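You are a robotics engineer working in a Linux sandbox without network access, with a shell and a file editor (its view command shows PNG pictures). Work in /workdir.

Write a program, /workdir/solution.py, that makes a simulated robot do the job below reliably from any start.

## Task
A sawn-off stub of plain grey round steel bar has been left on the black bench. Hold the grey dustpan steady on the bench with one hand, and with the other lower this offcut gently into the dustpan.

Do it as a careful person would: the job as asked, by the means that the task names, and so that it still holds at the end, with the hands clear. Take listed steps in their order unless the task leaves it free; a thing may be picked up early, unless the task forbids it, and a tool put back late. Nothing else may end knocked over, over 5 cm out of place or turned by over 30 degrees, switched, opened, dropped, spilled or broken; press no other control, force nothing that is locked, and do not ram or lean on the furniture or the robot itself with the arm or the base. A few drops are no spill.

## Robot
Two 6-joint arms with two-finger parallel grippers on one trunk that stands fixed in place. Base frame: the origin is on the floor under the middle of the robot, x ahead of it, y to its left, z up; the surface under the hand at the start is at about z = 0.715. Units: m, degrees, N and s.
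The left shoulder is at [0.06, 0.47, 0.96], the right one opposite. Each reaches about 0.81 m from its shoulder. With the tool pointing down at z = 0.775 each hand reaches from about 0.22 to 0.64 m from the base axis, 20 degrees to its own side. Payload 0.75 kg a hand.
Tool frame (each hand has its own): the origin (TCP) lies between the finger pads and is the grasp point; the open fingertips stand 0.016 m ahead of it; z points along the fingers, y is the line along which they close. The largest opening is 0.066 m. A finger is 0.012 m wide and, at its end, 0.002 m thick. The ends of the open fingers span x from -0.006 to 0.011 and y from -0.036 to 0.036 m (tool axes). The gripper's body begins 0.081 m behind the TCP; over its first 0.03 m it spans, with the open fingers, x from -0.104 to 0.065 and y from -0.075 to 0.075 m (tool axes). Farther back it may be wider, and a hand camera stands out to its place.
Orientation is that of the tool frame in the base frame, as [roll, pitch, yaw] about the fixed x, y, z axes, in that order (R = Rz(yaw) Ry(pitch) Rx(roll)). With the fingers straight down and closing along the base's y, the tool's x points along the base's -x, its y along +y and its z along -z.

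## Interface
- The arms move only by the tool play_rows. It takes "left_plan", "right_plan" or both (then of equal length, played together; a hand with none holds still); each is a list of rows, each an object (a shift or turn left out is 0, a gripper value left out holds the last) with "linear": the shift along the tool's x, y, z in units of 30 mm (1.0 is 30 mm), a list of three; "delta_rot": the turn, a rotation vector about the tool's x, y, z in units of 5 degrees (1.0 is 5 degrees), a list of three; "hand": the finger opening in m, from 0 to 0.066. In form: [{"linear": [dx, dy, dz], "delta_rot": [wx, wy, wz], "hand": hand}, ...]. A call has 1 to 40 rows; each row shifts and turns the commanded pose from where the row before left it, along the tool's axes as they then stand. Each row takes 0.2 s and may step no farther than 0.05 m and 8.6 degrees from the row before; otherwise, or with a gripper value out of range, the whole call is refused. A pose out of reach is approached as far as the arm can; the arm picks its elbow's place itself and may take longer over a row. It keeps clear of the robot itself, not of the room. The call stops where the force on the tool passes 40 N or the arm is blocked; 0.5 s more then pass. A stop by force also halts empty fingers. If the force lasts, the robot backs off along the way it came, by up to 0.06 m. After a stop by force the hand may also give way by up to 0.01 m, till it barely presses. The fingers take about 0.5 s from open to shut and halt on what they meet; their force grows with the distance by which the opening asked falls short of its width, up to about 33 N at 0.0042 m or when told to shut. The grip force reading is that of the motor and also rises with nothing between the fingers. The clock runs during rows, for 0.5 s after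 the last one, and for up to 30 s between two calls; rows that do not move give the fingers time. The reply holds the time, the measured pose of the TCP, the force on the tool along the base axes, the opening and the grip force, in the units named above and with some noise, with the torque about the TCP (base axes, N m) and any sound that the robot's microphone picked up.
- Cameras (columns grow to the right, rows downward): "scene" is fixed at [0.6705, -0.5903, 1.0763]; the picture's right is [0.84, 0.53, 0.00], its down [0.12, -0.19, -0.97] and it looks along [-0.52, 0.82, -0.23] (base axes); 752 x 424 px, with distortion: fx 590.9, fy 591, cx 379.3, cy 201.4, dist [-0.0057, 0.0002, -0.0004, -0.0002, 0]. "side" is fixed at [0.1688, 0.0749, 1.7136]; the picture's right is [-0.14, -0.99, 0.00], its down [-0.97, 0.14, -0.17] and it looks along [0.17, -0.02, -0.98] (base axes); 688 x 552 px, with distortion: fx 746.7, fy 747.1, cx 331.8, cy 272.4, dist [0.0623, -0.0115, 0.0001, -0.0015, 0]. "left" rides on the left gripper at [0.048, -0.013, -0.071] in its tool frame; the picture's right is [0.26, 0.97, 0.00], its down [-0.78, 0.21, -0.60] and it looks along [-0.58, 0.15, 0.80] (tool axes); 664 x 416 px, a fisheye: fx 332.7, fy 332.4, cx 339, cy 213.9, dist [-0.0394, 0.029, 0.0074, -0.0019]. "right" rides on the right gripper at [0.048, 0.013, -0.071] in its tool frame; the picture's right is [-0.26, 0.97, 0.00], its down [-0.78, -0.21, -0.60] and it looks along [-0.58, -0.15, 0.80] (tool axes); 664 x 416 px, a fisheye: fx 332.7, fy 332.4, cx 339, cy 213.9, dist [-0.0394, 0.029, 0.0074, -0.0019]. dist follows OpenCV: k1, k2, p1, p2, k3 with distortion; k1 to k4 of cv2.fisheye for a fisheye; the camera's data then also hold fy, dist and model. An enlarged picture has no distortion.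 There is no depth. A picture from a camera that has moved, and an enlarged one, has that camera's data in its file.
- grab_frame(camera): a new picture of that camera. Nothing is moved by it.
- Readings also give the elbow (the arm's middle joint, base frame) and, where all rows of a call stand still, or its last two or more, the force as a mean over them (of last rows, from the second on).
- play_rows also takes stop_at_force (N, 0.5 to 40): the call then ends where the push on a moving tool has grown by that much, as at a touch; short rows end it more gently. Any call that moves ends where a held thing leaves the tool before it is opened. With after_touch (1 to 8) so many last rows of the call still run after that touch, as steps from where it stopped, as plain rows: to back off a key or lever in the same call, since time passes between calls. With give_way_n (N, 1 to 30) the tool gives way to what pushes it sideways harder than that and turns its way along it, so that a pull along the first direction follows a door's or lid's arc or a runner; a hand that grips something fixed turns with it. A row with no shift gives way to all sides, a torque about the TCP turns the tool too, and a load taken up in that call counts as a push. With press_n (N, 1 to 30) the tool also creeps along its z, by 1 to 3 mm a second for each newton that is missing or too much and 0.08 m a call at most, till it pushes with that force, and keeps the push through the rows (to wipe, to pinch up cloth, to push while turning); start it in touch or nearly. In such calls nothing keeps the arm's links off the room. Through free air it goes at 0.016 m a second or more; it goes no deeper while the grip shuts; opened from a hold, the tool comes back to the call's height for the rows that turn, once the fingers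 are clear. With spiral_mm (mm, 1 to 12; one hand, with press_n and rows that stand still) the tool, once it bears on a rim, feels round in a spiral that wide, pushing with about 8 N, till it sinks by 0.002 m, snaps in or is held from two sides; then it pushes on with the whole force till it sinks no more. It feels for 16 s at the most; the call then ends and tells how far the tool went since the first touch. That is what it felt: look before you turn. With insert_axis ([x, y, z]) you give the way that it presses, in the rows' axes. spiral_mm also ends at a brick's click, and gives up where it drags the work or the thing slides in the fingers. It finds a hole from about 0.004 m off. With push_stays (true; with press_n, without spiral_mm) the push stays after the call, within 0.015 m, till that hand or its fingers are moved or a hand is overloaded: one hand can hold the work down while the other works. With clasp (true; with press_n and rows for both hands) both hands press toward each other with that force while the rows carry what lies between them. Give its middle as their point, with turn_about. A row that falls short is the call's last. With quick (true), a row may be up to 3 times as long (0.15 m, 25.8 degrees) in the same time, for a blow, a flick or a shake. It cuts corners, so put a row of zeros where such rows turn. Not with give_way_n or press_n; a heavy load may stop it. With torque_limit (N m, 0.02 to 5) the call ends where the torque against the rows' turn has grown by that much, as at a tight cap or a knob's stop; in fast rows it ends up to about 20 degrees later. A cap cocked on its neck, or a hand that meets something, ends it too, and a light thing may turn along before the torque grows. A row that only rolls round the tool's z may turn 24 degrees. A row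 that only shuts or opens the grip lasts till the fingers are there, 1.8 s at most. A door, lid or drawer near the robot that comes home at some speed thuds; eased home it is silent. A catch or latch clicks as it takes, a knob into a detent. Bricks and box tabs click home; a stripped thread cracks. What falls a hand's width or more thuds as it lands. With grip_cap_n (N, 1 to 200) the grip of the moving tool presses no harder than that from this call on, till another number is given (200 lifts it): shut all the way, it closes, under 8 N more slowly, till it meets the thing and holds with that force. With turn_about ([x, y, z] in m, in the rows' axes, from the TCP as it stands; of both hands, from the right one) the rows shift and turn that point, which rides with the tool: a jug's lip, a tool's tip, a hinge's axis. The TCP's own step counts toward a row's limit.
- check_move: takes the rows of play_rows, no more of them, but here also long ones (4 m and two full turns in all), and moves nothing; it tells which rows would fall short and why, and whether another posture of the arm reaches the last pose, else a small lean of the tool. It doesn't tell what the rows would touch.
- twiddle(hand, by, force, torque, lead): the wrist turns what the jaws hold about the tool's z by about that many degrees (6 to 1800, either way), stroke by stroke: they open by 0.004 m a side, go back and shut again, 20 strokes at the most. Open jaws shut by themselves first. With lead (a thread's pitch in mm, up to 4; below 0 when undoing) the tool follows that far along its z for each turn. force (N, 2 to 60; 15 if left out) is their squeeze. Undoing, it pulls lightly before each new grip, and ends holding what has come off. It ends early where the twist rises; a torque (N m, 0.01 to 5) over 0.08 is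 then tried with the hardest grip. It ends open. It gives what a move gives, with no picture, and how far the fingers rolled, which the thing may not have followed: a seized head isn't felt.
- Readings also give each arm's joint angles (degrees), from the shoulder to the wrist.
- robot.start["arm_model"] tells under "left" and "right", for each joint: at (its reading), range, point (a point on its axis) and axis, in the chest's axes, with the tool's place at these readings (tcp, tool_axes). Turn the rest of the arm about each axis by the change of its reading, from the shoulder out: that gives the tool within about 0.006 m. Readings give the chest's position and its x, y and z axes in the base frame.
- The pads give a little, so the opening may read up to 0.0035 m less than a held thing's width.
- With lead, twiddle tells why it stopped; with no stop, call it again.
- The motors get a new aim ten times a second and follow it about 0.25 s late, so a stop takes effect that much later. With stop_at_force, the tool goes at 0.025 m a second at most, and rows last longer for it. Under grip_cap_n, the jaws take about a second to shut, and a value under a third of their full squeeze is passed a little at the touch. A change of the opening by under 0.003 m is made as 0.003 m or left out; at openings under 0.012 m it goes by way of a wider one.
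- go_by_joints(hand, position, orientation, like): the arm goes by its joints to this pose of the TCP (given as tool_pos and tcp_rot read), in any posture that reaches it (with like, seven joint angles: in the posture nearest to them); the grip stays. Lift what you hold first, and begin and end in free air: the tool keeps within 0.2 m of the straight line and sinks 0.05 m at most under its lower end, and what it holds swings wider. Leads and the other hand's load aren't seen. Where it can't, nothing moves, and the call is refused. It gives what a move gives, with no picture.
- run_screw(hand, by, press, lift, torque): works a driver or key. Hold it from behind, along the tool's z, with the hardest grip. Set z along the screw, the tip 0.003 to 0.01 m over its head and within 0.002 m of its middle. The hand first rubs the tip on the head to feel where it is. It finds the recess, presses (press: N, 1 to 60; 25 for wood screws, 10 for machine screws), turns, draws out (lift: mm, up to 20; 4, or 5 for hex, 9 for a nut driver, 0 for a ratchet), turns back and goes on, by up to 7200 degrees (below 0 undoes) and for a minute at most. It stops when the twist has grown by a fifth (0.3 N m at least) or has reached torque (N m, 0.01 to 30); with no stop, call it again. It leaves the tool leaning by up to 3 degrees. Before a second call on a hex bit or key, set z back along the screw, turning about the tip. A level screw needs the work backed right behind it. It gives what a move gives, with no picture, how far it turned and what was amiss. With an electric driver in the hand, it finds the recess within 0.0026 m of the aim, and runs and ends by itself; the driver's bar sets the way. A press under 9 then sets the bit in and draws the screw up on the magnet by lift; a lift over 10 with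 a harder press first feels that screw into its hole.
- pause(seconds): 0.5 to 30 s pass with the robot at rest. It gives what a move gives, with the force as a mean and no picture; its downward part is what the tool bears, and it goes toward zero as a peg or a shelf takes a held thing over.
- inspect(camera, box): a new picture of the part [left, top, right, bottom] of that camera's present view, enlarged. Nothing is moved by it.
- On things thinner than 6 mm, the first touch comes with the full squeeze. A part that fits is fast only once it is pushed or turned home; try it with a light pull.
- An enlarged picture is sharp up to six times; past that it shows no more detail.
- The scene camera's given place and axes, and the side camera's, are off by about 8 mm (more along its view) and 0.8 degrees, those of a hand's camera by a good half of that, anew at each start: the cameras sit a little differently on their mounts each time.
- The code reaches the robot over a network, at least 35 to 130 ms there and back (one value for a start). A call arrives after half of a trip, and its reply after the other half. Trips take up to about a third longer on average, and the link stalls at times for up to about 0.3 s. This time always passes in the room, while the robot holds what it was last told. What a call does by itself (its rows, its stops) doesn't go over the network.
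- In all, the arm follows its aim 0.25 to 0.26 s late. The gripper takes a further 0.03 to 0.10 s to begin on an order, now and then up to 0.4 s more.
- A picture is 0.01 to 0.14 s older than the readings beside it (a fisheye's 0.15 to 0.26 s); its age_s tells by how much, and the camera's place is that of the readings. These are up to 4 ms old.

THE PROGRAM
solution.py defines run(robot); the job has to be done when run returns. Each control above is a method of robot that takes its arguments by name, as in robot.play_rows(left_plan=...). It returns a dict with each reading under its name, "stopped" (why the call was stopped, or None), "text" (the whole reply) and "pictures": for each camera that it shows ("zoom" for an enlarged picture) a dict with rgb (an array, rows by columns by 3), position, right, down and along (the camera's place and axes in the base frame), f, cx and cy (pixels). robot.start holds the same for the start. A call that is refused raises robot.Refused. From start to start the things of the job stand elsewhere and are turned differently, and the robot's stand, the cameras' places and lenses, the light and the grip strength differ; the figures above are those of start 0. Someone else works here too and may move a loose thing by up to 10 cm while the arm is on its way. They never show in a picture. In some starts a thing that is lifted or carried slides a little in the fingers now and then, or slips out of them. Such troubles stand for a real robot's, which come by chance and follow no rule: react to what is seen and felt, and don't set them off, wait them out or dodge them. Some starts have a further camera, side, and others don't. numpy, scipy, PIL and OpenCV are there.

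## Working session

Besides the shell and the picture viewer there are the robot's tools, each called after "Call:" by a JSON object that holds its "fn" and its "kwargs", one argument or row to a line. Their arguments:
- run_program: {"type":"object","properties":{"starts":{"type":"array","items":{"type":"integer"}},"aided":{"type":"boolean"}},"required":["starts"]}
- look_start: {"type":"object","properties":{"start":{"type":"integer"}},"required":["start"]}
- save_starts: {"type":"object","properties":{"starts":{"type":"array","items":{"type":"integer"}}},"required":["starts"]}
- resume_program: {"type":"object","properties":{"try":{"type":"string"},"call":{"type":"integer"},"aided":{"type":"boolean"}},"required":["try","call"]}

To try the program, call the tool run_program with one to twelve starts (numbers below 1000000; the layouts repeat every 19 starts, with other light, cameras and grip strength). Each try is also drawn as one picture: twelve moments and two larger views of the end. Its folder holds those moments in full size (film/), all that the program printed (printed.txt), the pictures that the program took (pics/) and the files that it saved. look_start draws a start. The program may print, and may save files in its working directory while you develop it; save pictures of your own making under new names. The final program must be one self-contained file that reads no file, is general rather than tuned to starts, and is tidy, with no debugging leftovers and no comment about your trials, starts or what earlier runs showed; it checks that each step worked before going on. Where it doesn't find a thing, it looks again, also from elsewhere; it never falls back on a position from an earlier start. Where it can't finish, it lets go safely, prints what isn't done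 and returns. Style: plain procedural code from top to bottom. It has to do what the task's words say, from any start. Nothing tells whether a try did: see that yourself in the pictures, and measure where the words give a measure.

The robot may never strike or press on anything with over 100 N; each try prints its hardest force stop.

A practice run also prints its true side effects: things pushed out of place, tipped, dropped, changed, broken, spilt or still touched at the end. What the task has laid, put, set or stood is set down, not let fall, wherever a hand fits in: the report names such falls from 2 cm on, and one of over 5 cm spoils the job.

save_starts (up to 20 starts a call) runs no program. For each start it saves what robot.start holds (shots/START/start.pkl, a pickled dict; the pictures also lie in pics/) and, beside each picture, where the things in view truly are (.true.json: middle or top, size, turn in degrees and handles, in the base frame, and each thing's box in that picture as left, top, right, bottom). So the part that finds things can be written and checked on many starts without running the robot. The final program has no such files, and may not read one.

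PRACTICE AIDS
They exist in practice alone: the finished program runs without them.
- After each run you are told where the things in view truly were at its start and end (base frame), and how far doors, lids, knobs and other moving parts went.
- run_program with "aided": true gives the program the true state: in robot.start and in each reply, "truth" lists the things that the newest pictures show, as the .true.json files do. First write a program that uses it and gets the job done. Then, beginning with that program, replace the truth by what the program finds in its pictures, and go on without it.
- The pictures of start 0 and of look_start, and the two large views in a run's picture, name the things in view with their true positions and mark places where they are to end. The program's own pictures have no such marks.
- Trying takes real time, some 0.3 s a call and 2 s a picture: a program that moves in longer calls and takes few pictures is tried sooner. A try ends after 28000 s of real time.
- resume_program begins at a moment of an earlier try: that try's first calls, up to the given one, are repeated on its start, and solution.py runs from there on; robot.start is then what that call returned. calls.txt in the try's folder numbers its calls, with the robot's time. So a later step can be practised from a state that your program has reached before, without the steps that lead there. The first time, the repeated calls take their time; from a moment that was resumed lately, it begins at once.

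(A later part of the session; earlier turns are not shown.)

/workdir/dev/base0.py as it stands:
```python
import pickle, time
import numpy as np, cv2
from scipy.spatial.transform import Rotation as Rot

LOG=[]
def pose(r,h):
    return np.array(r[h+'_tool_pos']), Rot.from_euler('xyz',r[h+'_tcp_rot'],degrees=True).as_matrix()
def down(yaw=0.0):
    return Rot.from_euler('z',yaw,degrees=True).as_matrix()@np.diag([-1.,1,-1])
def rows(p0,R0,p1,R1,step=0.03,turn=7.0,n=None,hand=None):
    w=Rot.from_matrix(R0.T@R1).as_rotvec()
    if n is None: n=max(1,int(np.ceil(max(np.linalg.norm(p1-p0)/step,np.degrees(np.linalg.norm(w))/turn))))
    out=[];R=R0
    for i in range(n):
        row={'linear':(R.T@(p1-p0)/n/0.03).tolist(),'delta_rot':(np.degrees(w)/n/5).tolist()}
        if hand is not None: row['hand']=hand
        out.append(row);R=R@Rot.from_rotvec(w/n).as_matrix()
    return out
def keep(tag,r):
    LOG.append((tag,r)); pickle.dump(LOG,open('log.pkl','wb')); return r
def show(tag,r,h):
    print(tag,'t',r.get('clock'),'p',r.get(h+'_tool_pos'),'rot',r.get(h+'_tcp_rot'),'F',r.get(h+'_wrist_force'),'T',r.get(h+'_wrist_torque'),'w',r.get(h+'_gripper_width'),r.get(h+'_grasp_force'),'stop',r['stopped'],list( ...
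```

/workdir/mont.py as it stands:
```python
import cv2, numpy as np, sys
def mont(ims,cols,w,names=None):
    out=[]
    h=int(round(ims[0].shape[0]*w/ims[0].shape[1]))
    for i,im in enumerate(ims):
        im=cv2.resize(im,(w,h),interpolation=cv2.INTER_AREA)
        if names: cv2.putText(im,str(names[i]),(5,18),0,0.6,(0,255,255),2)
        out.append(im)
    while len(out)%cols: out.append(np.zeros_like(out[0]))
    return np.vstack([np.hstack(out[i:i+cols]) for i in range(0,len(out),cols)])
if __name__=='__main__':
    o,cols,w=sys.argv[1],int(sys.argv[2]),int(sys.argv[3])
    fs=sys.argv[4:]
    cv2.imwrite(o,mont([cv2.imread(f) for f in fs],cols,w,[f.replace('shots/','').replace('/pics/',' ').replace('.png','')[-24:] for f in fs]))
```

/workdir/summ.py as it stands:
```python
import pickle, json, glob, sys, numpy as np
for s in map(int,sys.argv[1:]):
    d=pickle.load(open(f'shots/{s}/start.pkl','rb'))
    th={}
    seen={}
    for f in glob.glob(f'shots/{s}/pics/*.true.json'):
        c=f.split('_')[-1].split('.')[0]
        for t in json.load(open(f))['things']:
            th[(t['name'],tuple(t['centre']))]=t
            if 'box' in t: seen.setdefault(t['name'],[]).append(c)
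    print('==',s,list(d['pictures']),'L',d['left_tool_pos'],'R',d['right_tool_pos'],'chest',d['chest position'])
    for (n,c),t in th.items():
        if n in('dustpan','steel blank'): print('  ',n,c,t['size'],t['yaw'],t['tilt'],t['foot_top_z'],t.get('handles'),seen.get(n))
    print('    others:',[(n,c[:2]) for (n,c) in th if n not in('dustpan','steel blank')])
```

View /workdir/v/a.png

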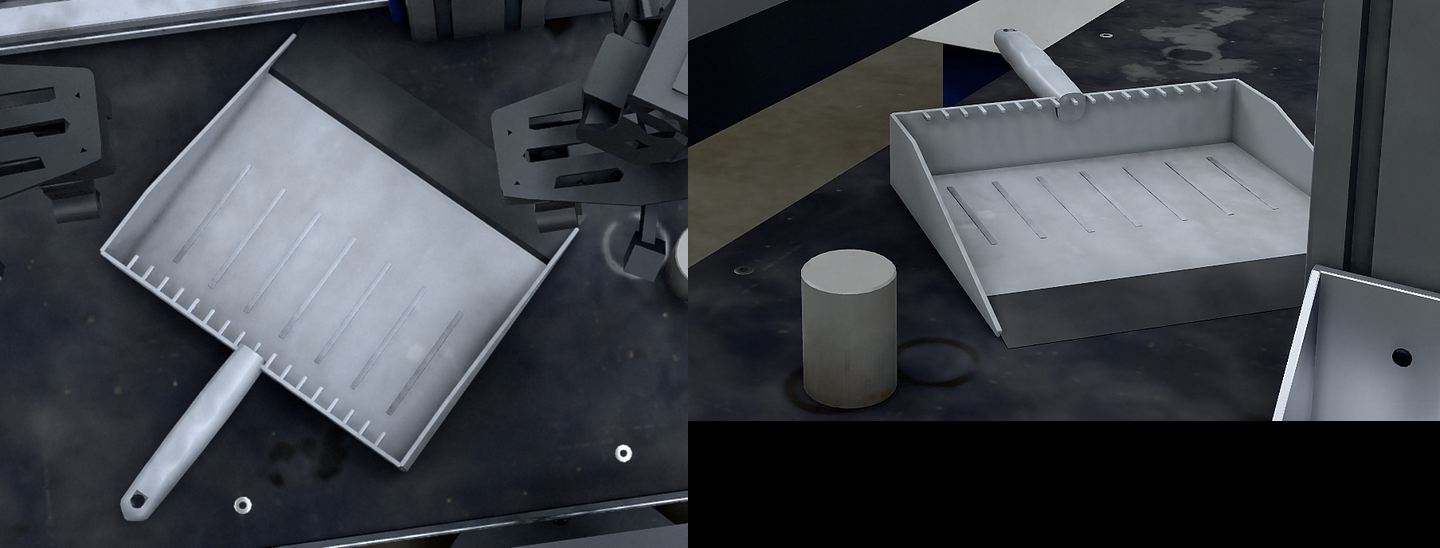

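View /workdir/v/b.jpg

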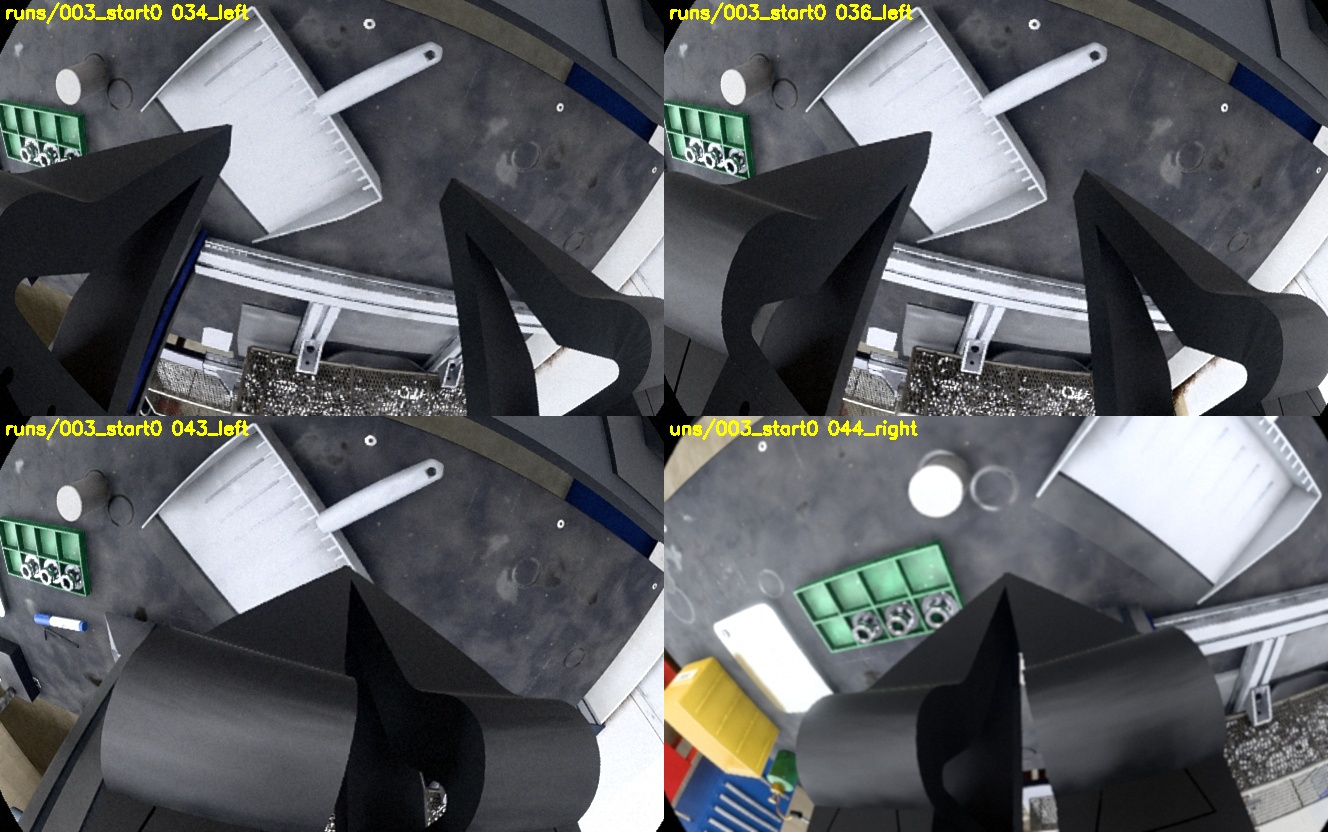

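```bash
cd /workdir && cat > dev/cam.py <<'E'
import numpy as np, cv2, pickle, json, glob
from scipy.spatial.transform import Rotation as Rot
def axes(c): return np.array([c['right'],c['down'],c['along']],float)
def project(c,P):
    q=(np.asarray(P,float)-c['position'])@axes(c).T
    x,y,z=q[...,0],q[...,1],q[...,2]
    k=c.get('dist')
    if c.get('model')=='fisheye':
        r=np.hypot(x,y)+1e-12; t=np.arctan2(r,z); t2=t*t
        s=t*(1+t2*(k[0]+t2*(k[1]+t2*(k[2]+t2*k[3]))))/r
        u,v=x*s,y*s
    else:
        u,v=x/z,y/z
        if k is not None:
            r2=u*u+v*v; s=1+r2*(k[0]+r2*(k[1]+r2*k[4]))
            u,v=u*s+2*k[2]*u*v+k[3]*(r2+2*u*u), v*s+k[2]*(r2+2*v*v)+2*k[3]*u*v
    return np.stack([c['cx']+c['f']*u,c['cy']+c.get('fy',c['f'])*v],-1)
def ray(c,px):
    K=np.array([[c['f'],0,c['cx']],[0,c.get('fy',c['f']),c['cy']],[0,0,1]])
    p=np.array(px,float).reshape(-1,1,2)
    if c.get('model')=='fisheye': u=cv2.fisheye.undistortPoints(p,K,np.array(c['dist']))
    else: u=cv2.undistortPoints(p,K,np.array(c.get('dist',np.zeros(5))))
    d=np.c_[u.reshape(-1,2),np.ones(len(p))]@axes(c)
    return d/np.linalg.norm(d,axis=1,keepdims=True)
def tri(obs):
    A=0;b=0
    for c,px in obs:
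        d=ray(c,px)[0];M=np.eye(3)-np.outer(d,d);A=A+M;b=b+M@c['position']
    return np.linalg.solve(A,b)
def load(s):
    d=pickle.load(open(f'/workdir/shots/{s}/start.pkl','rb'))
    th={}
    for f in glob.glob(f'/workdir/shots/{s}/pics/*.true.json'):
        for t in json.load(open(f))['things']: th[t['name']]=t
    return d,th
def rz(a): return Rot.from_euler('z',a,degrees=True).as_matrix()
E
cat > dev/t1.py <<'E'
from cam import *
L=dict(pickle.load(open('/workdir/runs/003_start0/log.pkl','rb')))
a=L['z1']['pictures']['zoom'];b=L['z2']['pictures']['zoom']
o=np.array([0.353,0.185,0.715]);R=rz(-43)
np.set_printoptions(precision=4,suppress=True)
for n,pa,pb in [('backR',(403,469),(202,113)),('backL',(101,251),(547,79)),('kneeR',(450,412),(244,175)),('kneeL',(145,193),(591,104)),('tipR',(578,229),(312,332)),('edgeR',(545,265),(302,295)),('lipR',(580,207),(319,348)),('h0',(252,355),(383,106)),('h1',(128,518),(317,38)),('inL',(118,259),(546,142))]:
    print(n,R.T@(tri([(a,pa),(b,pb)])-o))
E
cd dev && python3 t1.py
```

```text
backR [-0.0463 -0.1206  0.0548]
backL [-0.0435  0.1188  0.0569]
kneeR [ 0.0035 -0.1158  0.0322]
kneeL [0.0043 0.121  0.0552]
tipR [ 0.1543 -0.1207  0.0098]
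edgeR [ 0.1209 -0.1153  0.0125]
lipR [ 0.1668 -0.1171  0.0077]
h0 [-0.0422  0.0007  0.0494]
h1 [-0.1691  0.0022  0.0575]
inL [-0.041   0.1203  0.0134]
```

```bash
cd /workdir
cat dev/base0.py - > solution.py <<'E'
def proj(c,P):
    q=(P-c['position'])@np.array([c['right'],c['down'],c['along']]).T
    return np.c_[c['cx']+c['f']*q[:,0]/q[:,2],c['cy']+c['f']*q[:,1]/q[:,2]]
def run(robot):
    r=keep('start',robot.start)
    T={t['name']:t for t in r['truth']}
    pan=T['dustpan'];o=np.array(pan['centre'][:2]+[0.715]);Rp=Rot.from_euler('z',pan['yaw'],degrees=True).as_matrix()
    b=np.array(T['steel blank']['centre'])
    cmd={h:pose(r,h) for h in('left','right')}
    def go(h,p,R,tag,pic=True):
        rr=robot.play_rows(**{h+'_plan':rows(*cmd[h],np.array(p),R)+[{}]});cmd[h]=(np.array(p),R)
        show(tag,rr,h)
        if pic: rr['pictures']=robot.grab_frame(camera=h)['pictures']
        keep(tag,rr)
    go('right',[0.25,-0.3,1.0],down(),'r0')
    go('left',[0.25,0.45,1.0],down(),'l0')
    P=o+np.array([[x,y,z] for x in(-.175,.175) for y in(-.125,.125) for z in(0,.06)])@Rp.T
    for c in('side','scene'):
        u=proj(r['pictures'][c],P);H,W=r['pictures'][c]['rgb'].shape[:2]
        box=[int(max(0,u[:,0].min())),int(max(0,u[:,1].min())),int(min(W,u[:,0].max())),int(min(H,u[:,1].max()))]
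        keep('z'+c,robot.inspect(camera=c,box=box))
        keep('g'+c,robot.grab_frame(camera=c))
    go('left',[o[0]-0.1,o[1]+0.05,1.03],down(),'l1')
    go('left',[o[0]-0.06,o[1]+0.1,0.95],down(-60),'l2')
    go('left',[o[0]-0.05,o[1]+0.03,0.88],down(-30),'l3')
    go('left',[0.25,0.45,1.0],down(),'l4',False)
    go('right',[o[0]-0.08,o[1]-0.12,1.0],down(60)@Rot.from_euler('y',-20,degrees=True).as_matrix(),'r1')
    go('right',[o[0]-0.04,o[1]-0.05,0.87],down(65)@Rot.from_euler('y',-30,degrees=True).as_matrix(),'r2')
    go('right',b+[0,0,0.14],down(90)@Rot.from_euler('y',-30,degrees=True).as_matrix(),'r3')
    go('right',b+[0,0,0.08],down(90)@Rot.from_euler('y',-30,degrees=True).as_matrix(),'r4')
E
```

```text
(no output)
```

Call:
{"fn": "run_program", "kwargs": {
  "starts": [1,5,7,14],
  "aided": true
}}

```text
start 1: the program ran to its end; ended at 26 s after 23 calls; force stops 0; side effects: none; picture: runs/004_start1/film.png
truly, at the start (base frame, m): dustpan middle [0.355, 0.111, 0.747], turned 72.0 degrees; steel blank middle [0.276, -0.168, 0.745], turned 171.0 degrees; flanged bushing middle [0.545, -0.133, 0.732], turned -90.0 degrees; flanged bushing middle [0.545, -0.184, 0.732], turned -50.0 degrees; pocket tray middle [0.52, -0.209, 0.723], turned -90.0 degrees; flanged bushing middle [0.545, -0.234, 0.732], turned -10.0 degrees
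truly, at the end (base frame, m): dustpan middle [0.355, 0.111, 0.747], turned 72.0 degrees; steel blank middle [0.276, -0.168, 0.745], turned 171.0 degrees; pocket tray middle [0.52, -0.209, 0.723], turned -90.0 degrees; flanged bushing middle [0.545, -0.184, 0.732], turned -50.0 degrees; flanged bushing middle [0.545, -0.133, 0.732], turned -90.0 degrees; flanged bushing middle [0.545, -0.234, 0.732], turned -10.0 degrees; marker pen middle [0.65, -0.199, 0.724], turned -82.0 degrees; bench scale tare button middle [0.489, -0.504, 0.734], slid to -0.0 (shut 0.0, open 0.002); bench scale middle [0.575, -0.449, 0.724], turned -90.0 degrees; hex key middle [0.71, -0.219, 0.717], turned -102.0 degrees
truly, parts that move: bench scale tare button slides from 0 (shut) to 2 (open) mm: -0 at the start, -0 to -0 on the way, -0 at the end
r0 t 2.6 p [0.2505, -0.2993, 0.9987] rot [179.8, -0.2, 179.7] F [9.4, 9.1, 3.5] T [-0.35, 0.26, 0.0] w 0.0659 0.1 stop None []
l0 t 4.9 p [0.2527, 0.4492, 1.0007] rot [-179.9, 0.0, -179.8] F [13.3, -3.2, 2.2] T [0.05, -0.45, 0.0] w 0.0659 0.0 stop None []
l1 t 8.3 p [0.2538, 0.1626, 1.0312] rot [-180.0, 0.6, -179.9] F [-6.6, 13.4, -7.4] T [-0.47, -0.13, -0.01] w 0.0659 0.1 stop None []
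l2 t 11.0 p [0.2962, 0.2095, 0.9562] rot [179.5, 0.6, 120.1] F [1.2, -2.7, 7.1] T [0.37, 0.23, 0.01] w 0.0659 0.1 stop None []
l3 t 12.9 p [0.3053, 0.1444, 0.8816] rot [179.5, -0.1, 149.8] F [-8.1, 12.2, 1.3] T [0.34, 0.35, -0.02] w 0.0659 0.0 stop None []
l4 t 16.3 p [0.2505, 0.4493, 0.9966] rot [-179.9, -0.5, 179.8] F [6.7, -1.1, -5.5] T [0.06, -0.45, 0.0] w 0.0659 0.0 stop None []
r1 t 19.3 p [0.2753, -0.0125, 1.0031] rot [-179.9, 20.0, -120.0] F [-6.0, -16.0, -4.5] T [-0.26, 0.21, 0.02] w 0.0659 0.1 stop None []
r2 t 21.4 p [0.3136, 0.058, 0.8735] rot [-179.8, 29.7, -115.0] F [-8.5, -16.5, 2.5] T [-0.39, 0.14, 0.04] w 0.0659 0.0 stop None []
r3 t 23.9 p [0.2775, -0.166, 0.8808] rot [179.7, 30.0, -90.3] F [10.7, 11.0, -6.0] T [0.03, -0.4, -0.16] w 0.0659 0.1 stop None []
r4 t 25.5 p [0.2782, -0.1645, 0.8327] rot [-179.3, 31.2, -89.5] F [3.2, 1.5, 5.5] T [-0.03, 0.35, 0.24] w 0.0659 0.1 stop None []

start 5: the program ran to its end; ended at 27 s after 23 calls; force stops 0; side effects: none; picture: runs/004_start5/film.png
truly, at the start (base frame, m): dustpan middle [0.318, 0.07, 0.747], turned 93.0 degrees; steel blank middle [0.327, -0.28, 0.745], turned -118.0 degrees; flanged bushing middle [0.545, -0.177, 0.732], turned -90.0 degrees; flanged bushing middle [0.545, -0.228, 0.732], turned -50.0 degrees; pocket tray middle [0.52, -0.253, 0.723], turned -90.0 degrees; flanged bushing middle [0.545, -0.278, 0.732], turned -10.0 degrees; marker pen middle [0.65, -0.243, 0.724], turned -82.0 degrees
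truly, at the end (base frame, m): dustpan middle [0.318, 0.07, 0.747], turned 93.0 degrees; steel blank middle [0.327, -0.28, 0.745], turned -118.0 degrees; pocket tray middle [0.52, -0.253, 0.723], turned -90.0 degrees; flanged bushing middle [0.545, -0.278, 0.732], turned -10.0 degrees; flanged bushing middle [0.545, -0.228, 0.732], turned -50.0 degrees; flanged bushing middle [0.545, -0.177, 0.732], turned -90.0 degrees; marker pen middle [0.65, -0.243, 0.724], turned -82.0 degrees; hex key middle [0.71, -0.263, 0.717], turned -102.0 degrees
truly, parts that move: bench scale tare button slides from 0 (shut) to 2 (open) mm: -0 at the start, -0 to -0 on the way, -0 at the end
r0 t 2.2 p [0.2494, -0.2989, 0.9997] rot [-179.8, -0.3, -179.8] F [7.6, 7.9, 3.4] T [-0.24, 0.13, -0.02] w 0.0661 0.1 stop None []
l0 t 5.3 p [0.2498, 0.4487, 0.9997] rot [-179.3, -0.3, 179.8] F [9.8, -2.6, 4.2] T [0.13, 0.35, 0.01] w 0.0661 0.1 stop None []
l1 t 9.0 p [0.2167, 0.1221, 1.0326] rot [-179.6, 0.5, 179.9] F [-5.3, 13.8, -6.3] T [-0.36, -0.16, 0.0] w 0.0661 0.0 stop None []
l2 t 11.7 p [0.2566, 0.1685, 0.9492] rot [179.7, -0.3, 119.9] F [4.7, -9.2, 1.7] T [0.29, 0.3, 0.04] w 0.0661 0.0 stop None []
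l3 t 13.6 p [0.2672, 0.1025, 0.8838] rot [179.7, -0.1, 149.9] F [-5.6, 12.6, 1.1] T [0.37, 0.21, -0.04] w 0.0661 0.0 stop None []
l4 t 17.0 p [0.2486, 0.4496, 0.9951] rot [-179.5, -0.5, 179.9] F [3.7, -2.4, -7.4] T [0.08, -0.41, 0.01] w 0.0661 0.0 stop None []
r1 t 19.6 p [0.2374, -0.0538, 1.0026] rot [-179.7, 19.8, -120.3] F [-5.5, -12.1, -1.9] T [-0.35, 0.05, -0.07] w 0.0661 0.1 stop None []
r2 t 21.8 p [0.2776, 0.0181, 0.8728] rot [-179.6, 29.8, -114.8] F [-6.1, -11.6, 2.1] T [-0.33, 0.04, 0.03] w 0.0661 0.1 stop None []
r3 t 25.0 p [0.3268, -0.2783, 0.8823] rot [179.1, 30.3, -90.4] F [9.6, 4.5, -5.8] T [0.01, -0.22, -0.27] w 0.0661 0.0 stop None []
r4 t 26.5 p [0.3299, -0.2771, 0.8316] rot [-179.4, 30.8, -89.4] F [4.2, -0.1, 6.3] T [0.05, 0.25, 0.26] w 0.0661 0.1 stop None []

start 7: the program ran to its end; ended at 26 s after 23 calls; force stops 0; side effects: none; picture: runs/004_start7/film.png
truly, at the start (base frame, m): dustpan middle [0.374, 0.157, 0.747], turned -84.0 degrees; steel blank middle [0.339, -0.281, 0.745], turned 60.0 degrees; flanged bushing middle [0.53, -0.144, 0.732], turned -90.0 degrees; flanged bushing middle [0.53, -0.195, 0.732], turned -50.0 degrees; pocket tray middle [0.505, -0.22, 0.723], turned -90.0 degrees; flanged bushing middle [0.53, -0.245, 0.732], turned -10.0 degrees
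truly, at the end (base frame, m): dustpan middle [0.374, 0.157, 0.747], turned -84.0 degrees; steel blank middle [0.339, -0.281, 0.745], turned 60.0 degrees; pocket tray middle [0.505, -0.22, 0.723], turned -90.0 degrees; flanged bushing middle [0.53, -0.245, 0.732], turned -10.0 degrees; flanged bushing middle [0.53, -0.195, 0.732], turned -50.0 degrees; flanged bushing middle [0.53, -0.144, 0.732], turned -90.0 degrees; bench scale middle [0.56, -0.46, 0.724], turned -90.0 degrees; marker pen middle [0.635, -0.21, 0.724], turned -82.0 degrees; hex key middle [0.695, -0.23, 0.717], turned -102.0 degrees
truly, parts that move: bench scale tare button slides from 0 (shut) to 2 (open) mm: -0 at the start, -0 to -0 on the way, -0 at the end
r0 t 2.4 p [0.2507, -0.2994, 0.9963] rot [-179.9, -0.4, 179.8] F [9.2, 10.0, 5.3] T [-0.32, 0.18, 0.03] w 0.066 0.0 stop None []
l0 t 5.6 p [0.2505, 0.4498, 0.9975] rot [-179.4, -0.7, 180.0] F [10.6, -2.9, 5.1] T [0.12, 0.31, -0.02] w 0.066 0.0 stop None []
l1 t 8.5 p [0.2743, 0.2077, 1.0331] rot [-179.5, 0.4, 180.0] F [-6.8, 10.2, -7.0] T [-0.43, -0.2, -0.04] w 0.066 0.1 stop None []
l2 t 11.1 p [0.3118, 0.2554, 0.9548] rot [179.8, 0.8, 120.0] F [0.6, -1.1, 7.0] T [0.24, 0.4, 0.05] w 0.066 0.1 stop None []
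l3 t 12.9 p [0.3214, 0.1898, 0.882] rot [-179.8, 0.3, 149.7] F [-6.5, 8.7, 1.8] T [0.39, 0.29, -0.05] w 0.066 0.1 stop None []
l4 t 15.7 p [0.251, 0.4497, 0.9985] rot [-179.4, 0.0, -179.9] F [9.1, -2.7, -1.8] T [0.05, -0.45, 0.02] w 0.066 0.0 stop None []
r1 t 18.9 p [0.2949, 0.0338, 1.0036] rot [-179.7, 20.4, -120.3] F [-8.3, -19.9, -6.3] T [0.22, -0.19, -0.01] w 0.066 0.0 stop None []
r2 t 20.9 p [0.3327, 0.1039, 0.8723] rot [-179.7, 29.7, -114.9] F [-6.3, -13.4, 2.3] T [-0.36, 0.09, 0.02] w 0.066 0.0 stop None []
r3 t 24.3 p [0.34, -0.2786, 0.8811] rot [179.4, 30.4, -90.3] F [12.5, 5.6, -4.8] T [0.02, -0.24, -0.26] w 0.066 0.1 stop None []
r4 t 25.7 p [0.3434, -0.2774, 0.8312] rot [-179.0, 30.9, -89.2] F [3.1, -0.5, 7.1] T [0.06, 0.26, 0.22] w 0.066 0.1 stop None []

start 14: the program ran to its end; ended at 27 s after 23 calls; force stops 0; side effects: none; picture: runs/004_start14/film.png
truly, at the start (base frame, m): dustpan middle [0.349, 0.178, 0.747], turned -141.0 degrees; steel blank middle [0.321, -0.234, 0.745], turned 170.0 degrees; flanged bushing middle [0.511, -0.194, 0.732], turned -90.0 degrees; flanged bushing middle [0.511, -0.245, 0.732], turned -50.0 degrees; pocket tray middle [0.486, -0.27, 0.723], turned -90.0 degrees
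truly, at the end (base frame, m): dustpan middle [0.349, 0.178, 0.747], turned -141.0 degrees; steel blank middle [0.321, -0.234, 0.745], turned 170.0 degrees; pocket tray middle [0.486, -0.27, 0.723], turned -90.0 degrees; flanged bushing middle [0.511, -0.245, 0.732], turned -50.0 degrees; flanged bushing middle [0.511, -0.194, 0.732], turned -90.0 degrees; flanged bushing middle [0.511, -0.295, 0.732], turned -10.0 degrees; marker pen middle [0.616, -0.26, 0.724], turned -82.0 degrees; hex key middle [0.676, -0.28, 0.717], turned -102.0 degrees
r0 t 2.6 p [0.2499, -0.2987, 0.9973] rot [179.9, -0.3, 180.0] F [8.3, 9.6, 4.5] T [-0.3, 0.19, 0.0] w 0.066 0.0 stop None []
l0 t 5.6 p [0.2547, 0.4495, 1.0016] rot [-179.6, 0.1, 179.8] F [11.4, -2.6, 3.4] T [0.08, -0.27, -0.02] w 0.066 0.1 stop None []
l1 t 8.7 p [0.2487, 0.2289, 1.0312] rot [-179.8, 0.4, 179.8] F [-6.7, 11.0, -7.9] T [-0.32, -0.15, -0.02] w 0.066 0.0 stop None []
l2 t 11.4 p [0.291, 0.2759, 0.9564] rot [179.7, 0.9, 119.9] F [1.2, -3.2, 6.5] T [0.25, 0.19, -0.01] w 0.066 0.1 stop None []
l3 t 13.4 p [0.2975, 0.2109, 0.8833] rot [179.9, 0.3, 150.0] F [-8.3, 9.9, 1.4] T [0.2, 0.28, 0.02] w 0.066 0.2 stop None []
l4 t 16.4 p [0.2493, 0.4502, 0.997] rot [-179.6, -1.0, -180.0] F [1.9, -1.3, -8.7] T [0.01, -0.32, -0.01] w 0.066 0.2 stop None []
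r1 t 19.6 p [0.2685, 0.0557, 1.0048] rot [-179.8, 20.0, -120.2] F [-6.8, -17.9, -5.8] T [-0.08, -0.08, -0.03] w 0.066 0.1 stop None []
r2 t 21.7 p [0.3068, 0.1267, 0.8757] rot [-179.9, 29.7, -114.7] F [-9.8, -22.0, 0.3] T [-0.4, 0.04, 0.01] w 0.066 0.1 stop None []
r3 t 25.3 p [0.3205, -0.2297, 0.8806] rot [179.2, 30.2, -90.4] F [11.4, 8.3, -5.0] T [-0.05, -0.3, -0.25] w 0.066 0.0 stop None []
r4 t 26.9 p [0.3242, -0.229, 0.8311] rot [-179.4, 31.0, -89.4] F [3.1, 2.7, 6.5] T [0.05, 0.26, 0.22] w 0.066 0.1 stop None []
```

```bash
cd /workdir; ls runs/004_start7/pics/*.png | tr '\n' ' '; python3 mont.py v/b.jpg 3 560 $(ls runs/004_start7/pics/*_{left,right}.png | sort | tail -7 | sed -n '2p;3p;4p;5p;6p;7p') $(ls runs/004_start1/pics/*_{left,right}.png | sort | tail -3)
```

```text
runs/004_start7/pics/000_left.png runs/004_start7/pics/000_right.png runs/004_start7/pics/000_scene.png runs/004_start7/pics/000_side.png runs/004_start7/pics/002_right.png runs/004_start7/pics/005_left.png runs/004_start7/pics/006_zoom.png runs/004_start7/pics/007_side.png runs/004_start7/pics/008_zoom.png runs/004_start7/pics/009_scene.png runs/004_start7/pics/011_left.png runs/004_start7/pics/014_left.png runs/004_start7/pics/016_left.png runs/004_start7/pics/020_right.png runs/004_start7/pics/022_right.png runs/004_start7/pics/025_right.png runs/004_start7/pics/027_right.png 
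```

View /workdir/v/b.jpg

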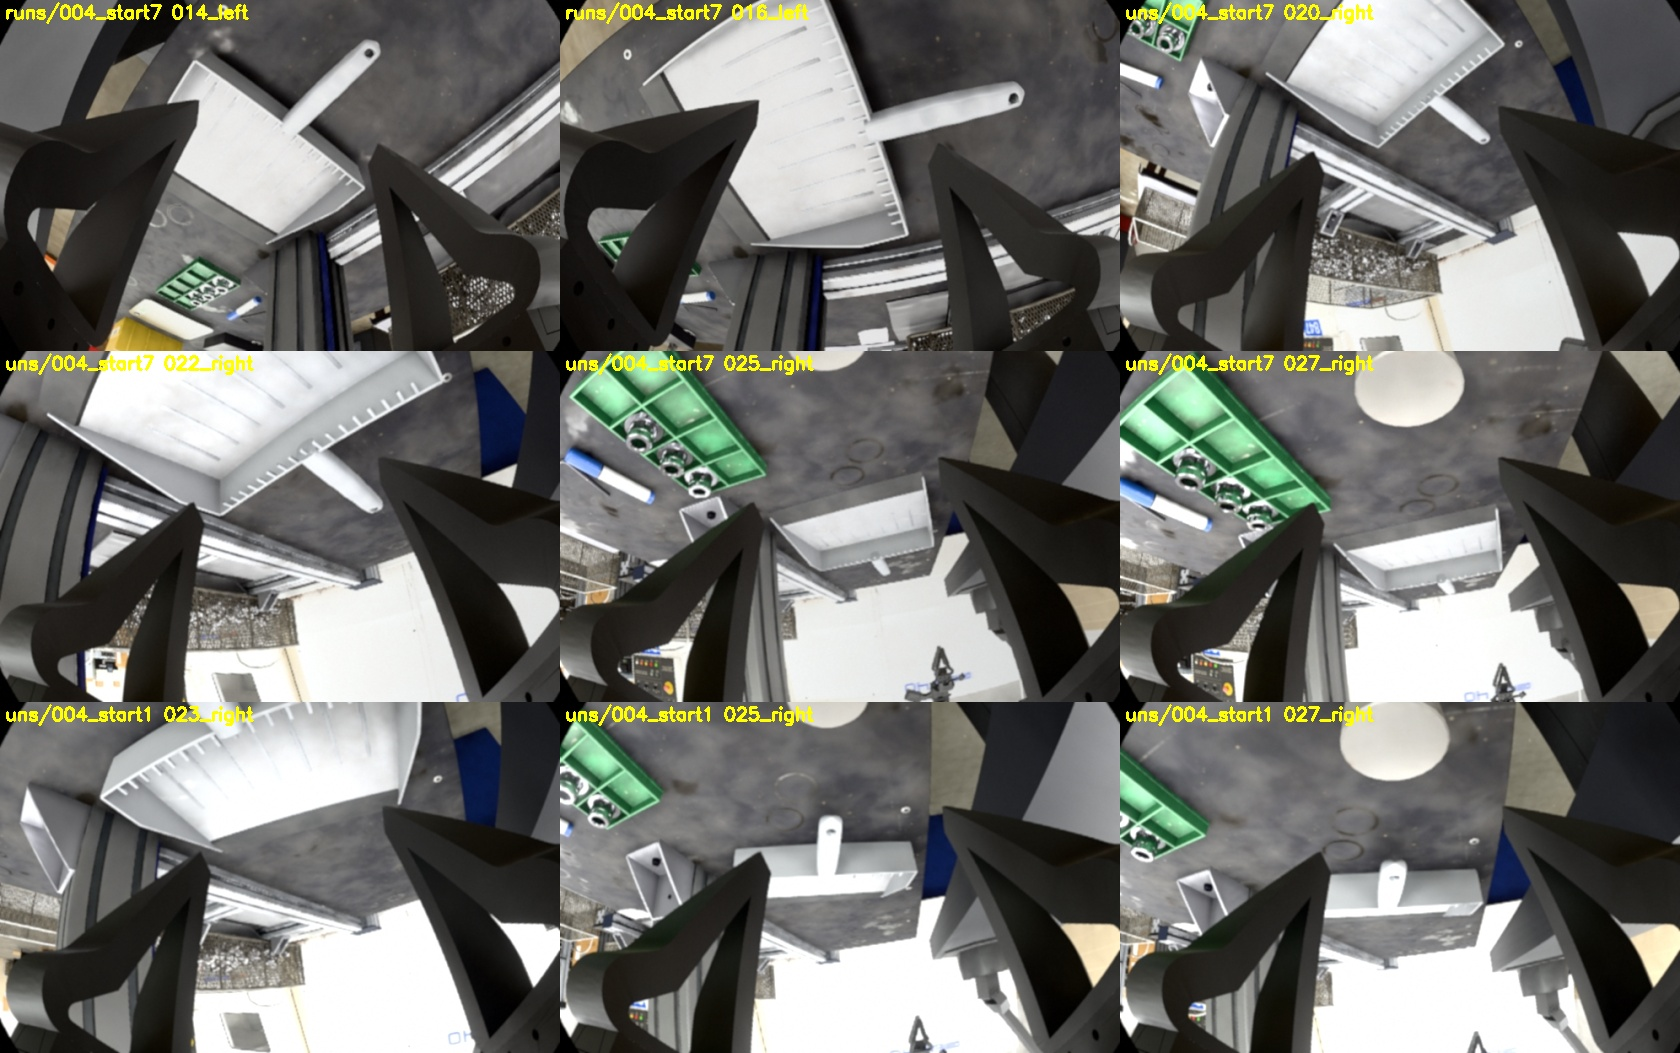

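```bash
cd /workdir/dev && cat > t2.py <<'E'
from cam import *
np.set_printoptions(precision=4,suppress=True,linewidth=200)
ims=[]
for s in range(40):
    d,th=load(s)
    for h in('left','right'):
        c=d['pictures'][h];p=np.array(d[h+'_tool_pos']);R=Rot.from_euler('xyz',d[h+'_tcp_rot'],degrees=True).as_matrix()
        if s<5: print(s,h,R.T@(c['position']-p),R.T@c['along'],c['f'],c['cx'],c['cy'],c['rgb'].shape,c['dist'])
    if s<8: print({k:(v['rgb'].shape,v['f'],v['model'],v['position']) for k,v in d['pictures'].items() if k in('side','scene')})
    if s in(1,2,3):
        m=d['arm_model']['left'];P=np.array(m['point']+[m['tcp']]);print(np.linalg.norm(np.diff(P,axis=0),axis=1),m['range'])
d,th=load(8);a=d['pictures']['right']['rgb'];d,th=load(16);b=d['pictures']['left']['rgb']
g=lambda i:cv2.resize((255*(i[...,::-1]/255.)**0.5).astype('u1'),None,fx=1.5,fy=1.5,interpolation=cv2.INTER_CUBIC)
cv2.imwrite('../v/a.png',np.hstack([g(b),g(a[:,::-1])]))
E
python3 t2.py
```

```text
0 left [ 0.0479 -0.0128 -0.07  ] [-0.5776  0.1528  0.8019] 332.7 339.0 213.9 (416, 664, 3) [-0.0394  0.029   0.0074 -0.0019]
0 right [ 0.0485  0.0118 -0.0699] [-0.5764 -0.1517  0.8029] 332.7 339.0 213.9 (416, 664, 3) [-0.0394  0.029   0.0074 -0.0019]
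{'scene': ((424, 752, 3), 590.9, 'radial', array([ 0.6705, -0.5903,  1.0763])), 'side': ((552, 688, 3), 746.7, 'radial', array([0.1688, 0.0749, 1.7136]))}
1 left [ 0.0484 -0.013  -0.0702] [-0.5765  0.1529  0.8027] 332.7 339.0 213.9 (416, 664, 3) [-0.0394  0.029   0.0074 -0.0019]
1 right [ 0.0486  0.013  -0.0701] [-0.5759 -0.1535  0.803 ] 332.7 339.0 213.9 (416, 664, 3) [-0.0394  0.029   0.0074 -0.0019]
{'scene': ((424, 752, 3), 590.9, 'radial', array([ 0.3827, -0.7189,  1.1034])), 'side': ((552, 688, 3), 663.4, 'radial', array([0.1013, 0.305 , 1.6829]))}
[0.0481 0.     0.3059 0.2    0.0999 0.1048 0.095 ] [[-175.0, 175.0], [-104.0, 70.0], [0.0, 0.0], [2.0, 178.0], [-175.0, 175.0], [-105.0, 126.0], [-175.0, 175.0]]
2 left [ 0.0479 -0.0127 -0.0703] [-0.5773  0.1524  0.8022] 332.7 339.0 213.9 (416, 664, 3) [-0.0394  0.029   0.0074 -0.0019]
2 right [ 0.0474  0.0125 -0.0705] [-0.5769 -0.1525  0.8025] 332.7 339.0 213.9 (416, 664, 3) [-0.0394  0.029   0.0074 -0.0019]
{'scene': ((424, 752, 3), 590.9, 'radial', array([ 0.918 , -0.5389,  1.1465])), 'side': ((552, 688, 3), 558.0, 'radial', array([ 0.3742, -0.0873,  1.7708]))}
[0.0481 0.     0.3059 0.2    0.1    0.1048 0.095 ] [[-175.0, 175.0], [-104.0, 70.0], [0.0, 0.0], [2.0, 178.0], [-175.0, 175.0], [-105.0, 126.0], [-175.0, 175.0]]
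3 left [ 0.048  -0.0132 -0.0703] [-0.5758  0.1527  0.8032] 332.7 339.0 213.9 (416, 664, 3) [-0.0394  0.029   0.0074 -0.0019]
3 right [ 0.0485  0.0124 -0.0703] [-0.5768 -0.1525  0.8025] 332.7 339.0 213.9 (416, 664, 3) [-0.0394  0.029   0.0074 -0.0019]
{'scene': ((424, 752, 3), 559.1, 'radial', array([ 0.9524, -0.3686,  1.2161])), 'side': ((552, 688, 3), 746.7, 'radial', array([ 0.4744, -0.0362,  2.0776]))}
[0.048  0.     0.3059 0.2    0.1    0.1047 0.095 ] [[-175.0, 175.0], [-104.0, 70.0], [0.0, 0.0], [2.0, 178.0], [-175.0, 175.0], [-105.0, 126.0], [-175.0, 175.0]]
4 left [ 0.0483 -0.013  -0.0698] [-0.5757  0.1536  0.8031] 332.7 339.0 213.9 (416, 664, 3) [-0.0394  0.029   0.0074 -0.0019]
4 right [ 0.0483  0.0132 -0.0701] [-0.5758 -0.1521  0.8033] 332.7 339.0 213.9 (416, 664, 3) [-0.0394  0.029   0.0074 -0.0019]
{'scene': ((424, 752, 3), 590.9, 'radial', array([ 0.6726, -0.7318,  1.0537])), 'side': ((552, 688, 3), 746.7, 'radial', array([0.0949, 0.2928, 1.7599]))}
{'scene': ((424, 752, 3), 590.9, 'radial', array([ 0.5016, -0.7489,  1.0786])), 'side': ((552, 688, 3), 636.5, 'radial', array([ 0.2917, -0.12  ,  1.6941]))}
{'scene': ((424, 752, 3), 590.9, 'radial', array([0.8582, 0.483 , 1.1959])), 'side': ((552, 688, 3), 510.0, 'radial', array([ 0.1638, -0.0726,  1.7095]))}
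{'scene': ((424, 752, 3), 590.9, 'radial', array([1.0932, 0.1265, 1.0534])), 'side': ((552, 688, 3), 743.4, 'radial', array([ 0.3307, -0.0985,  1.7291]))}
```

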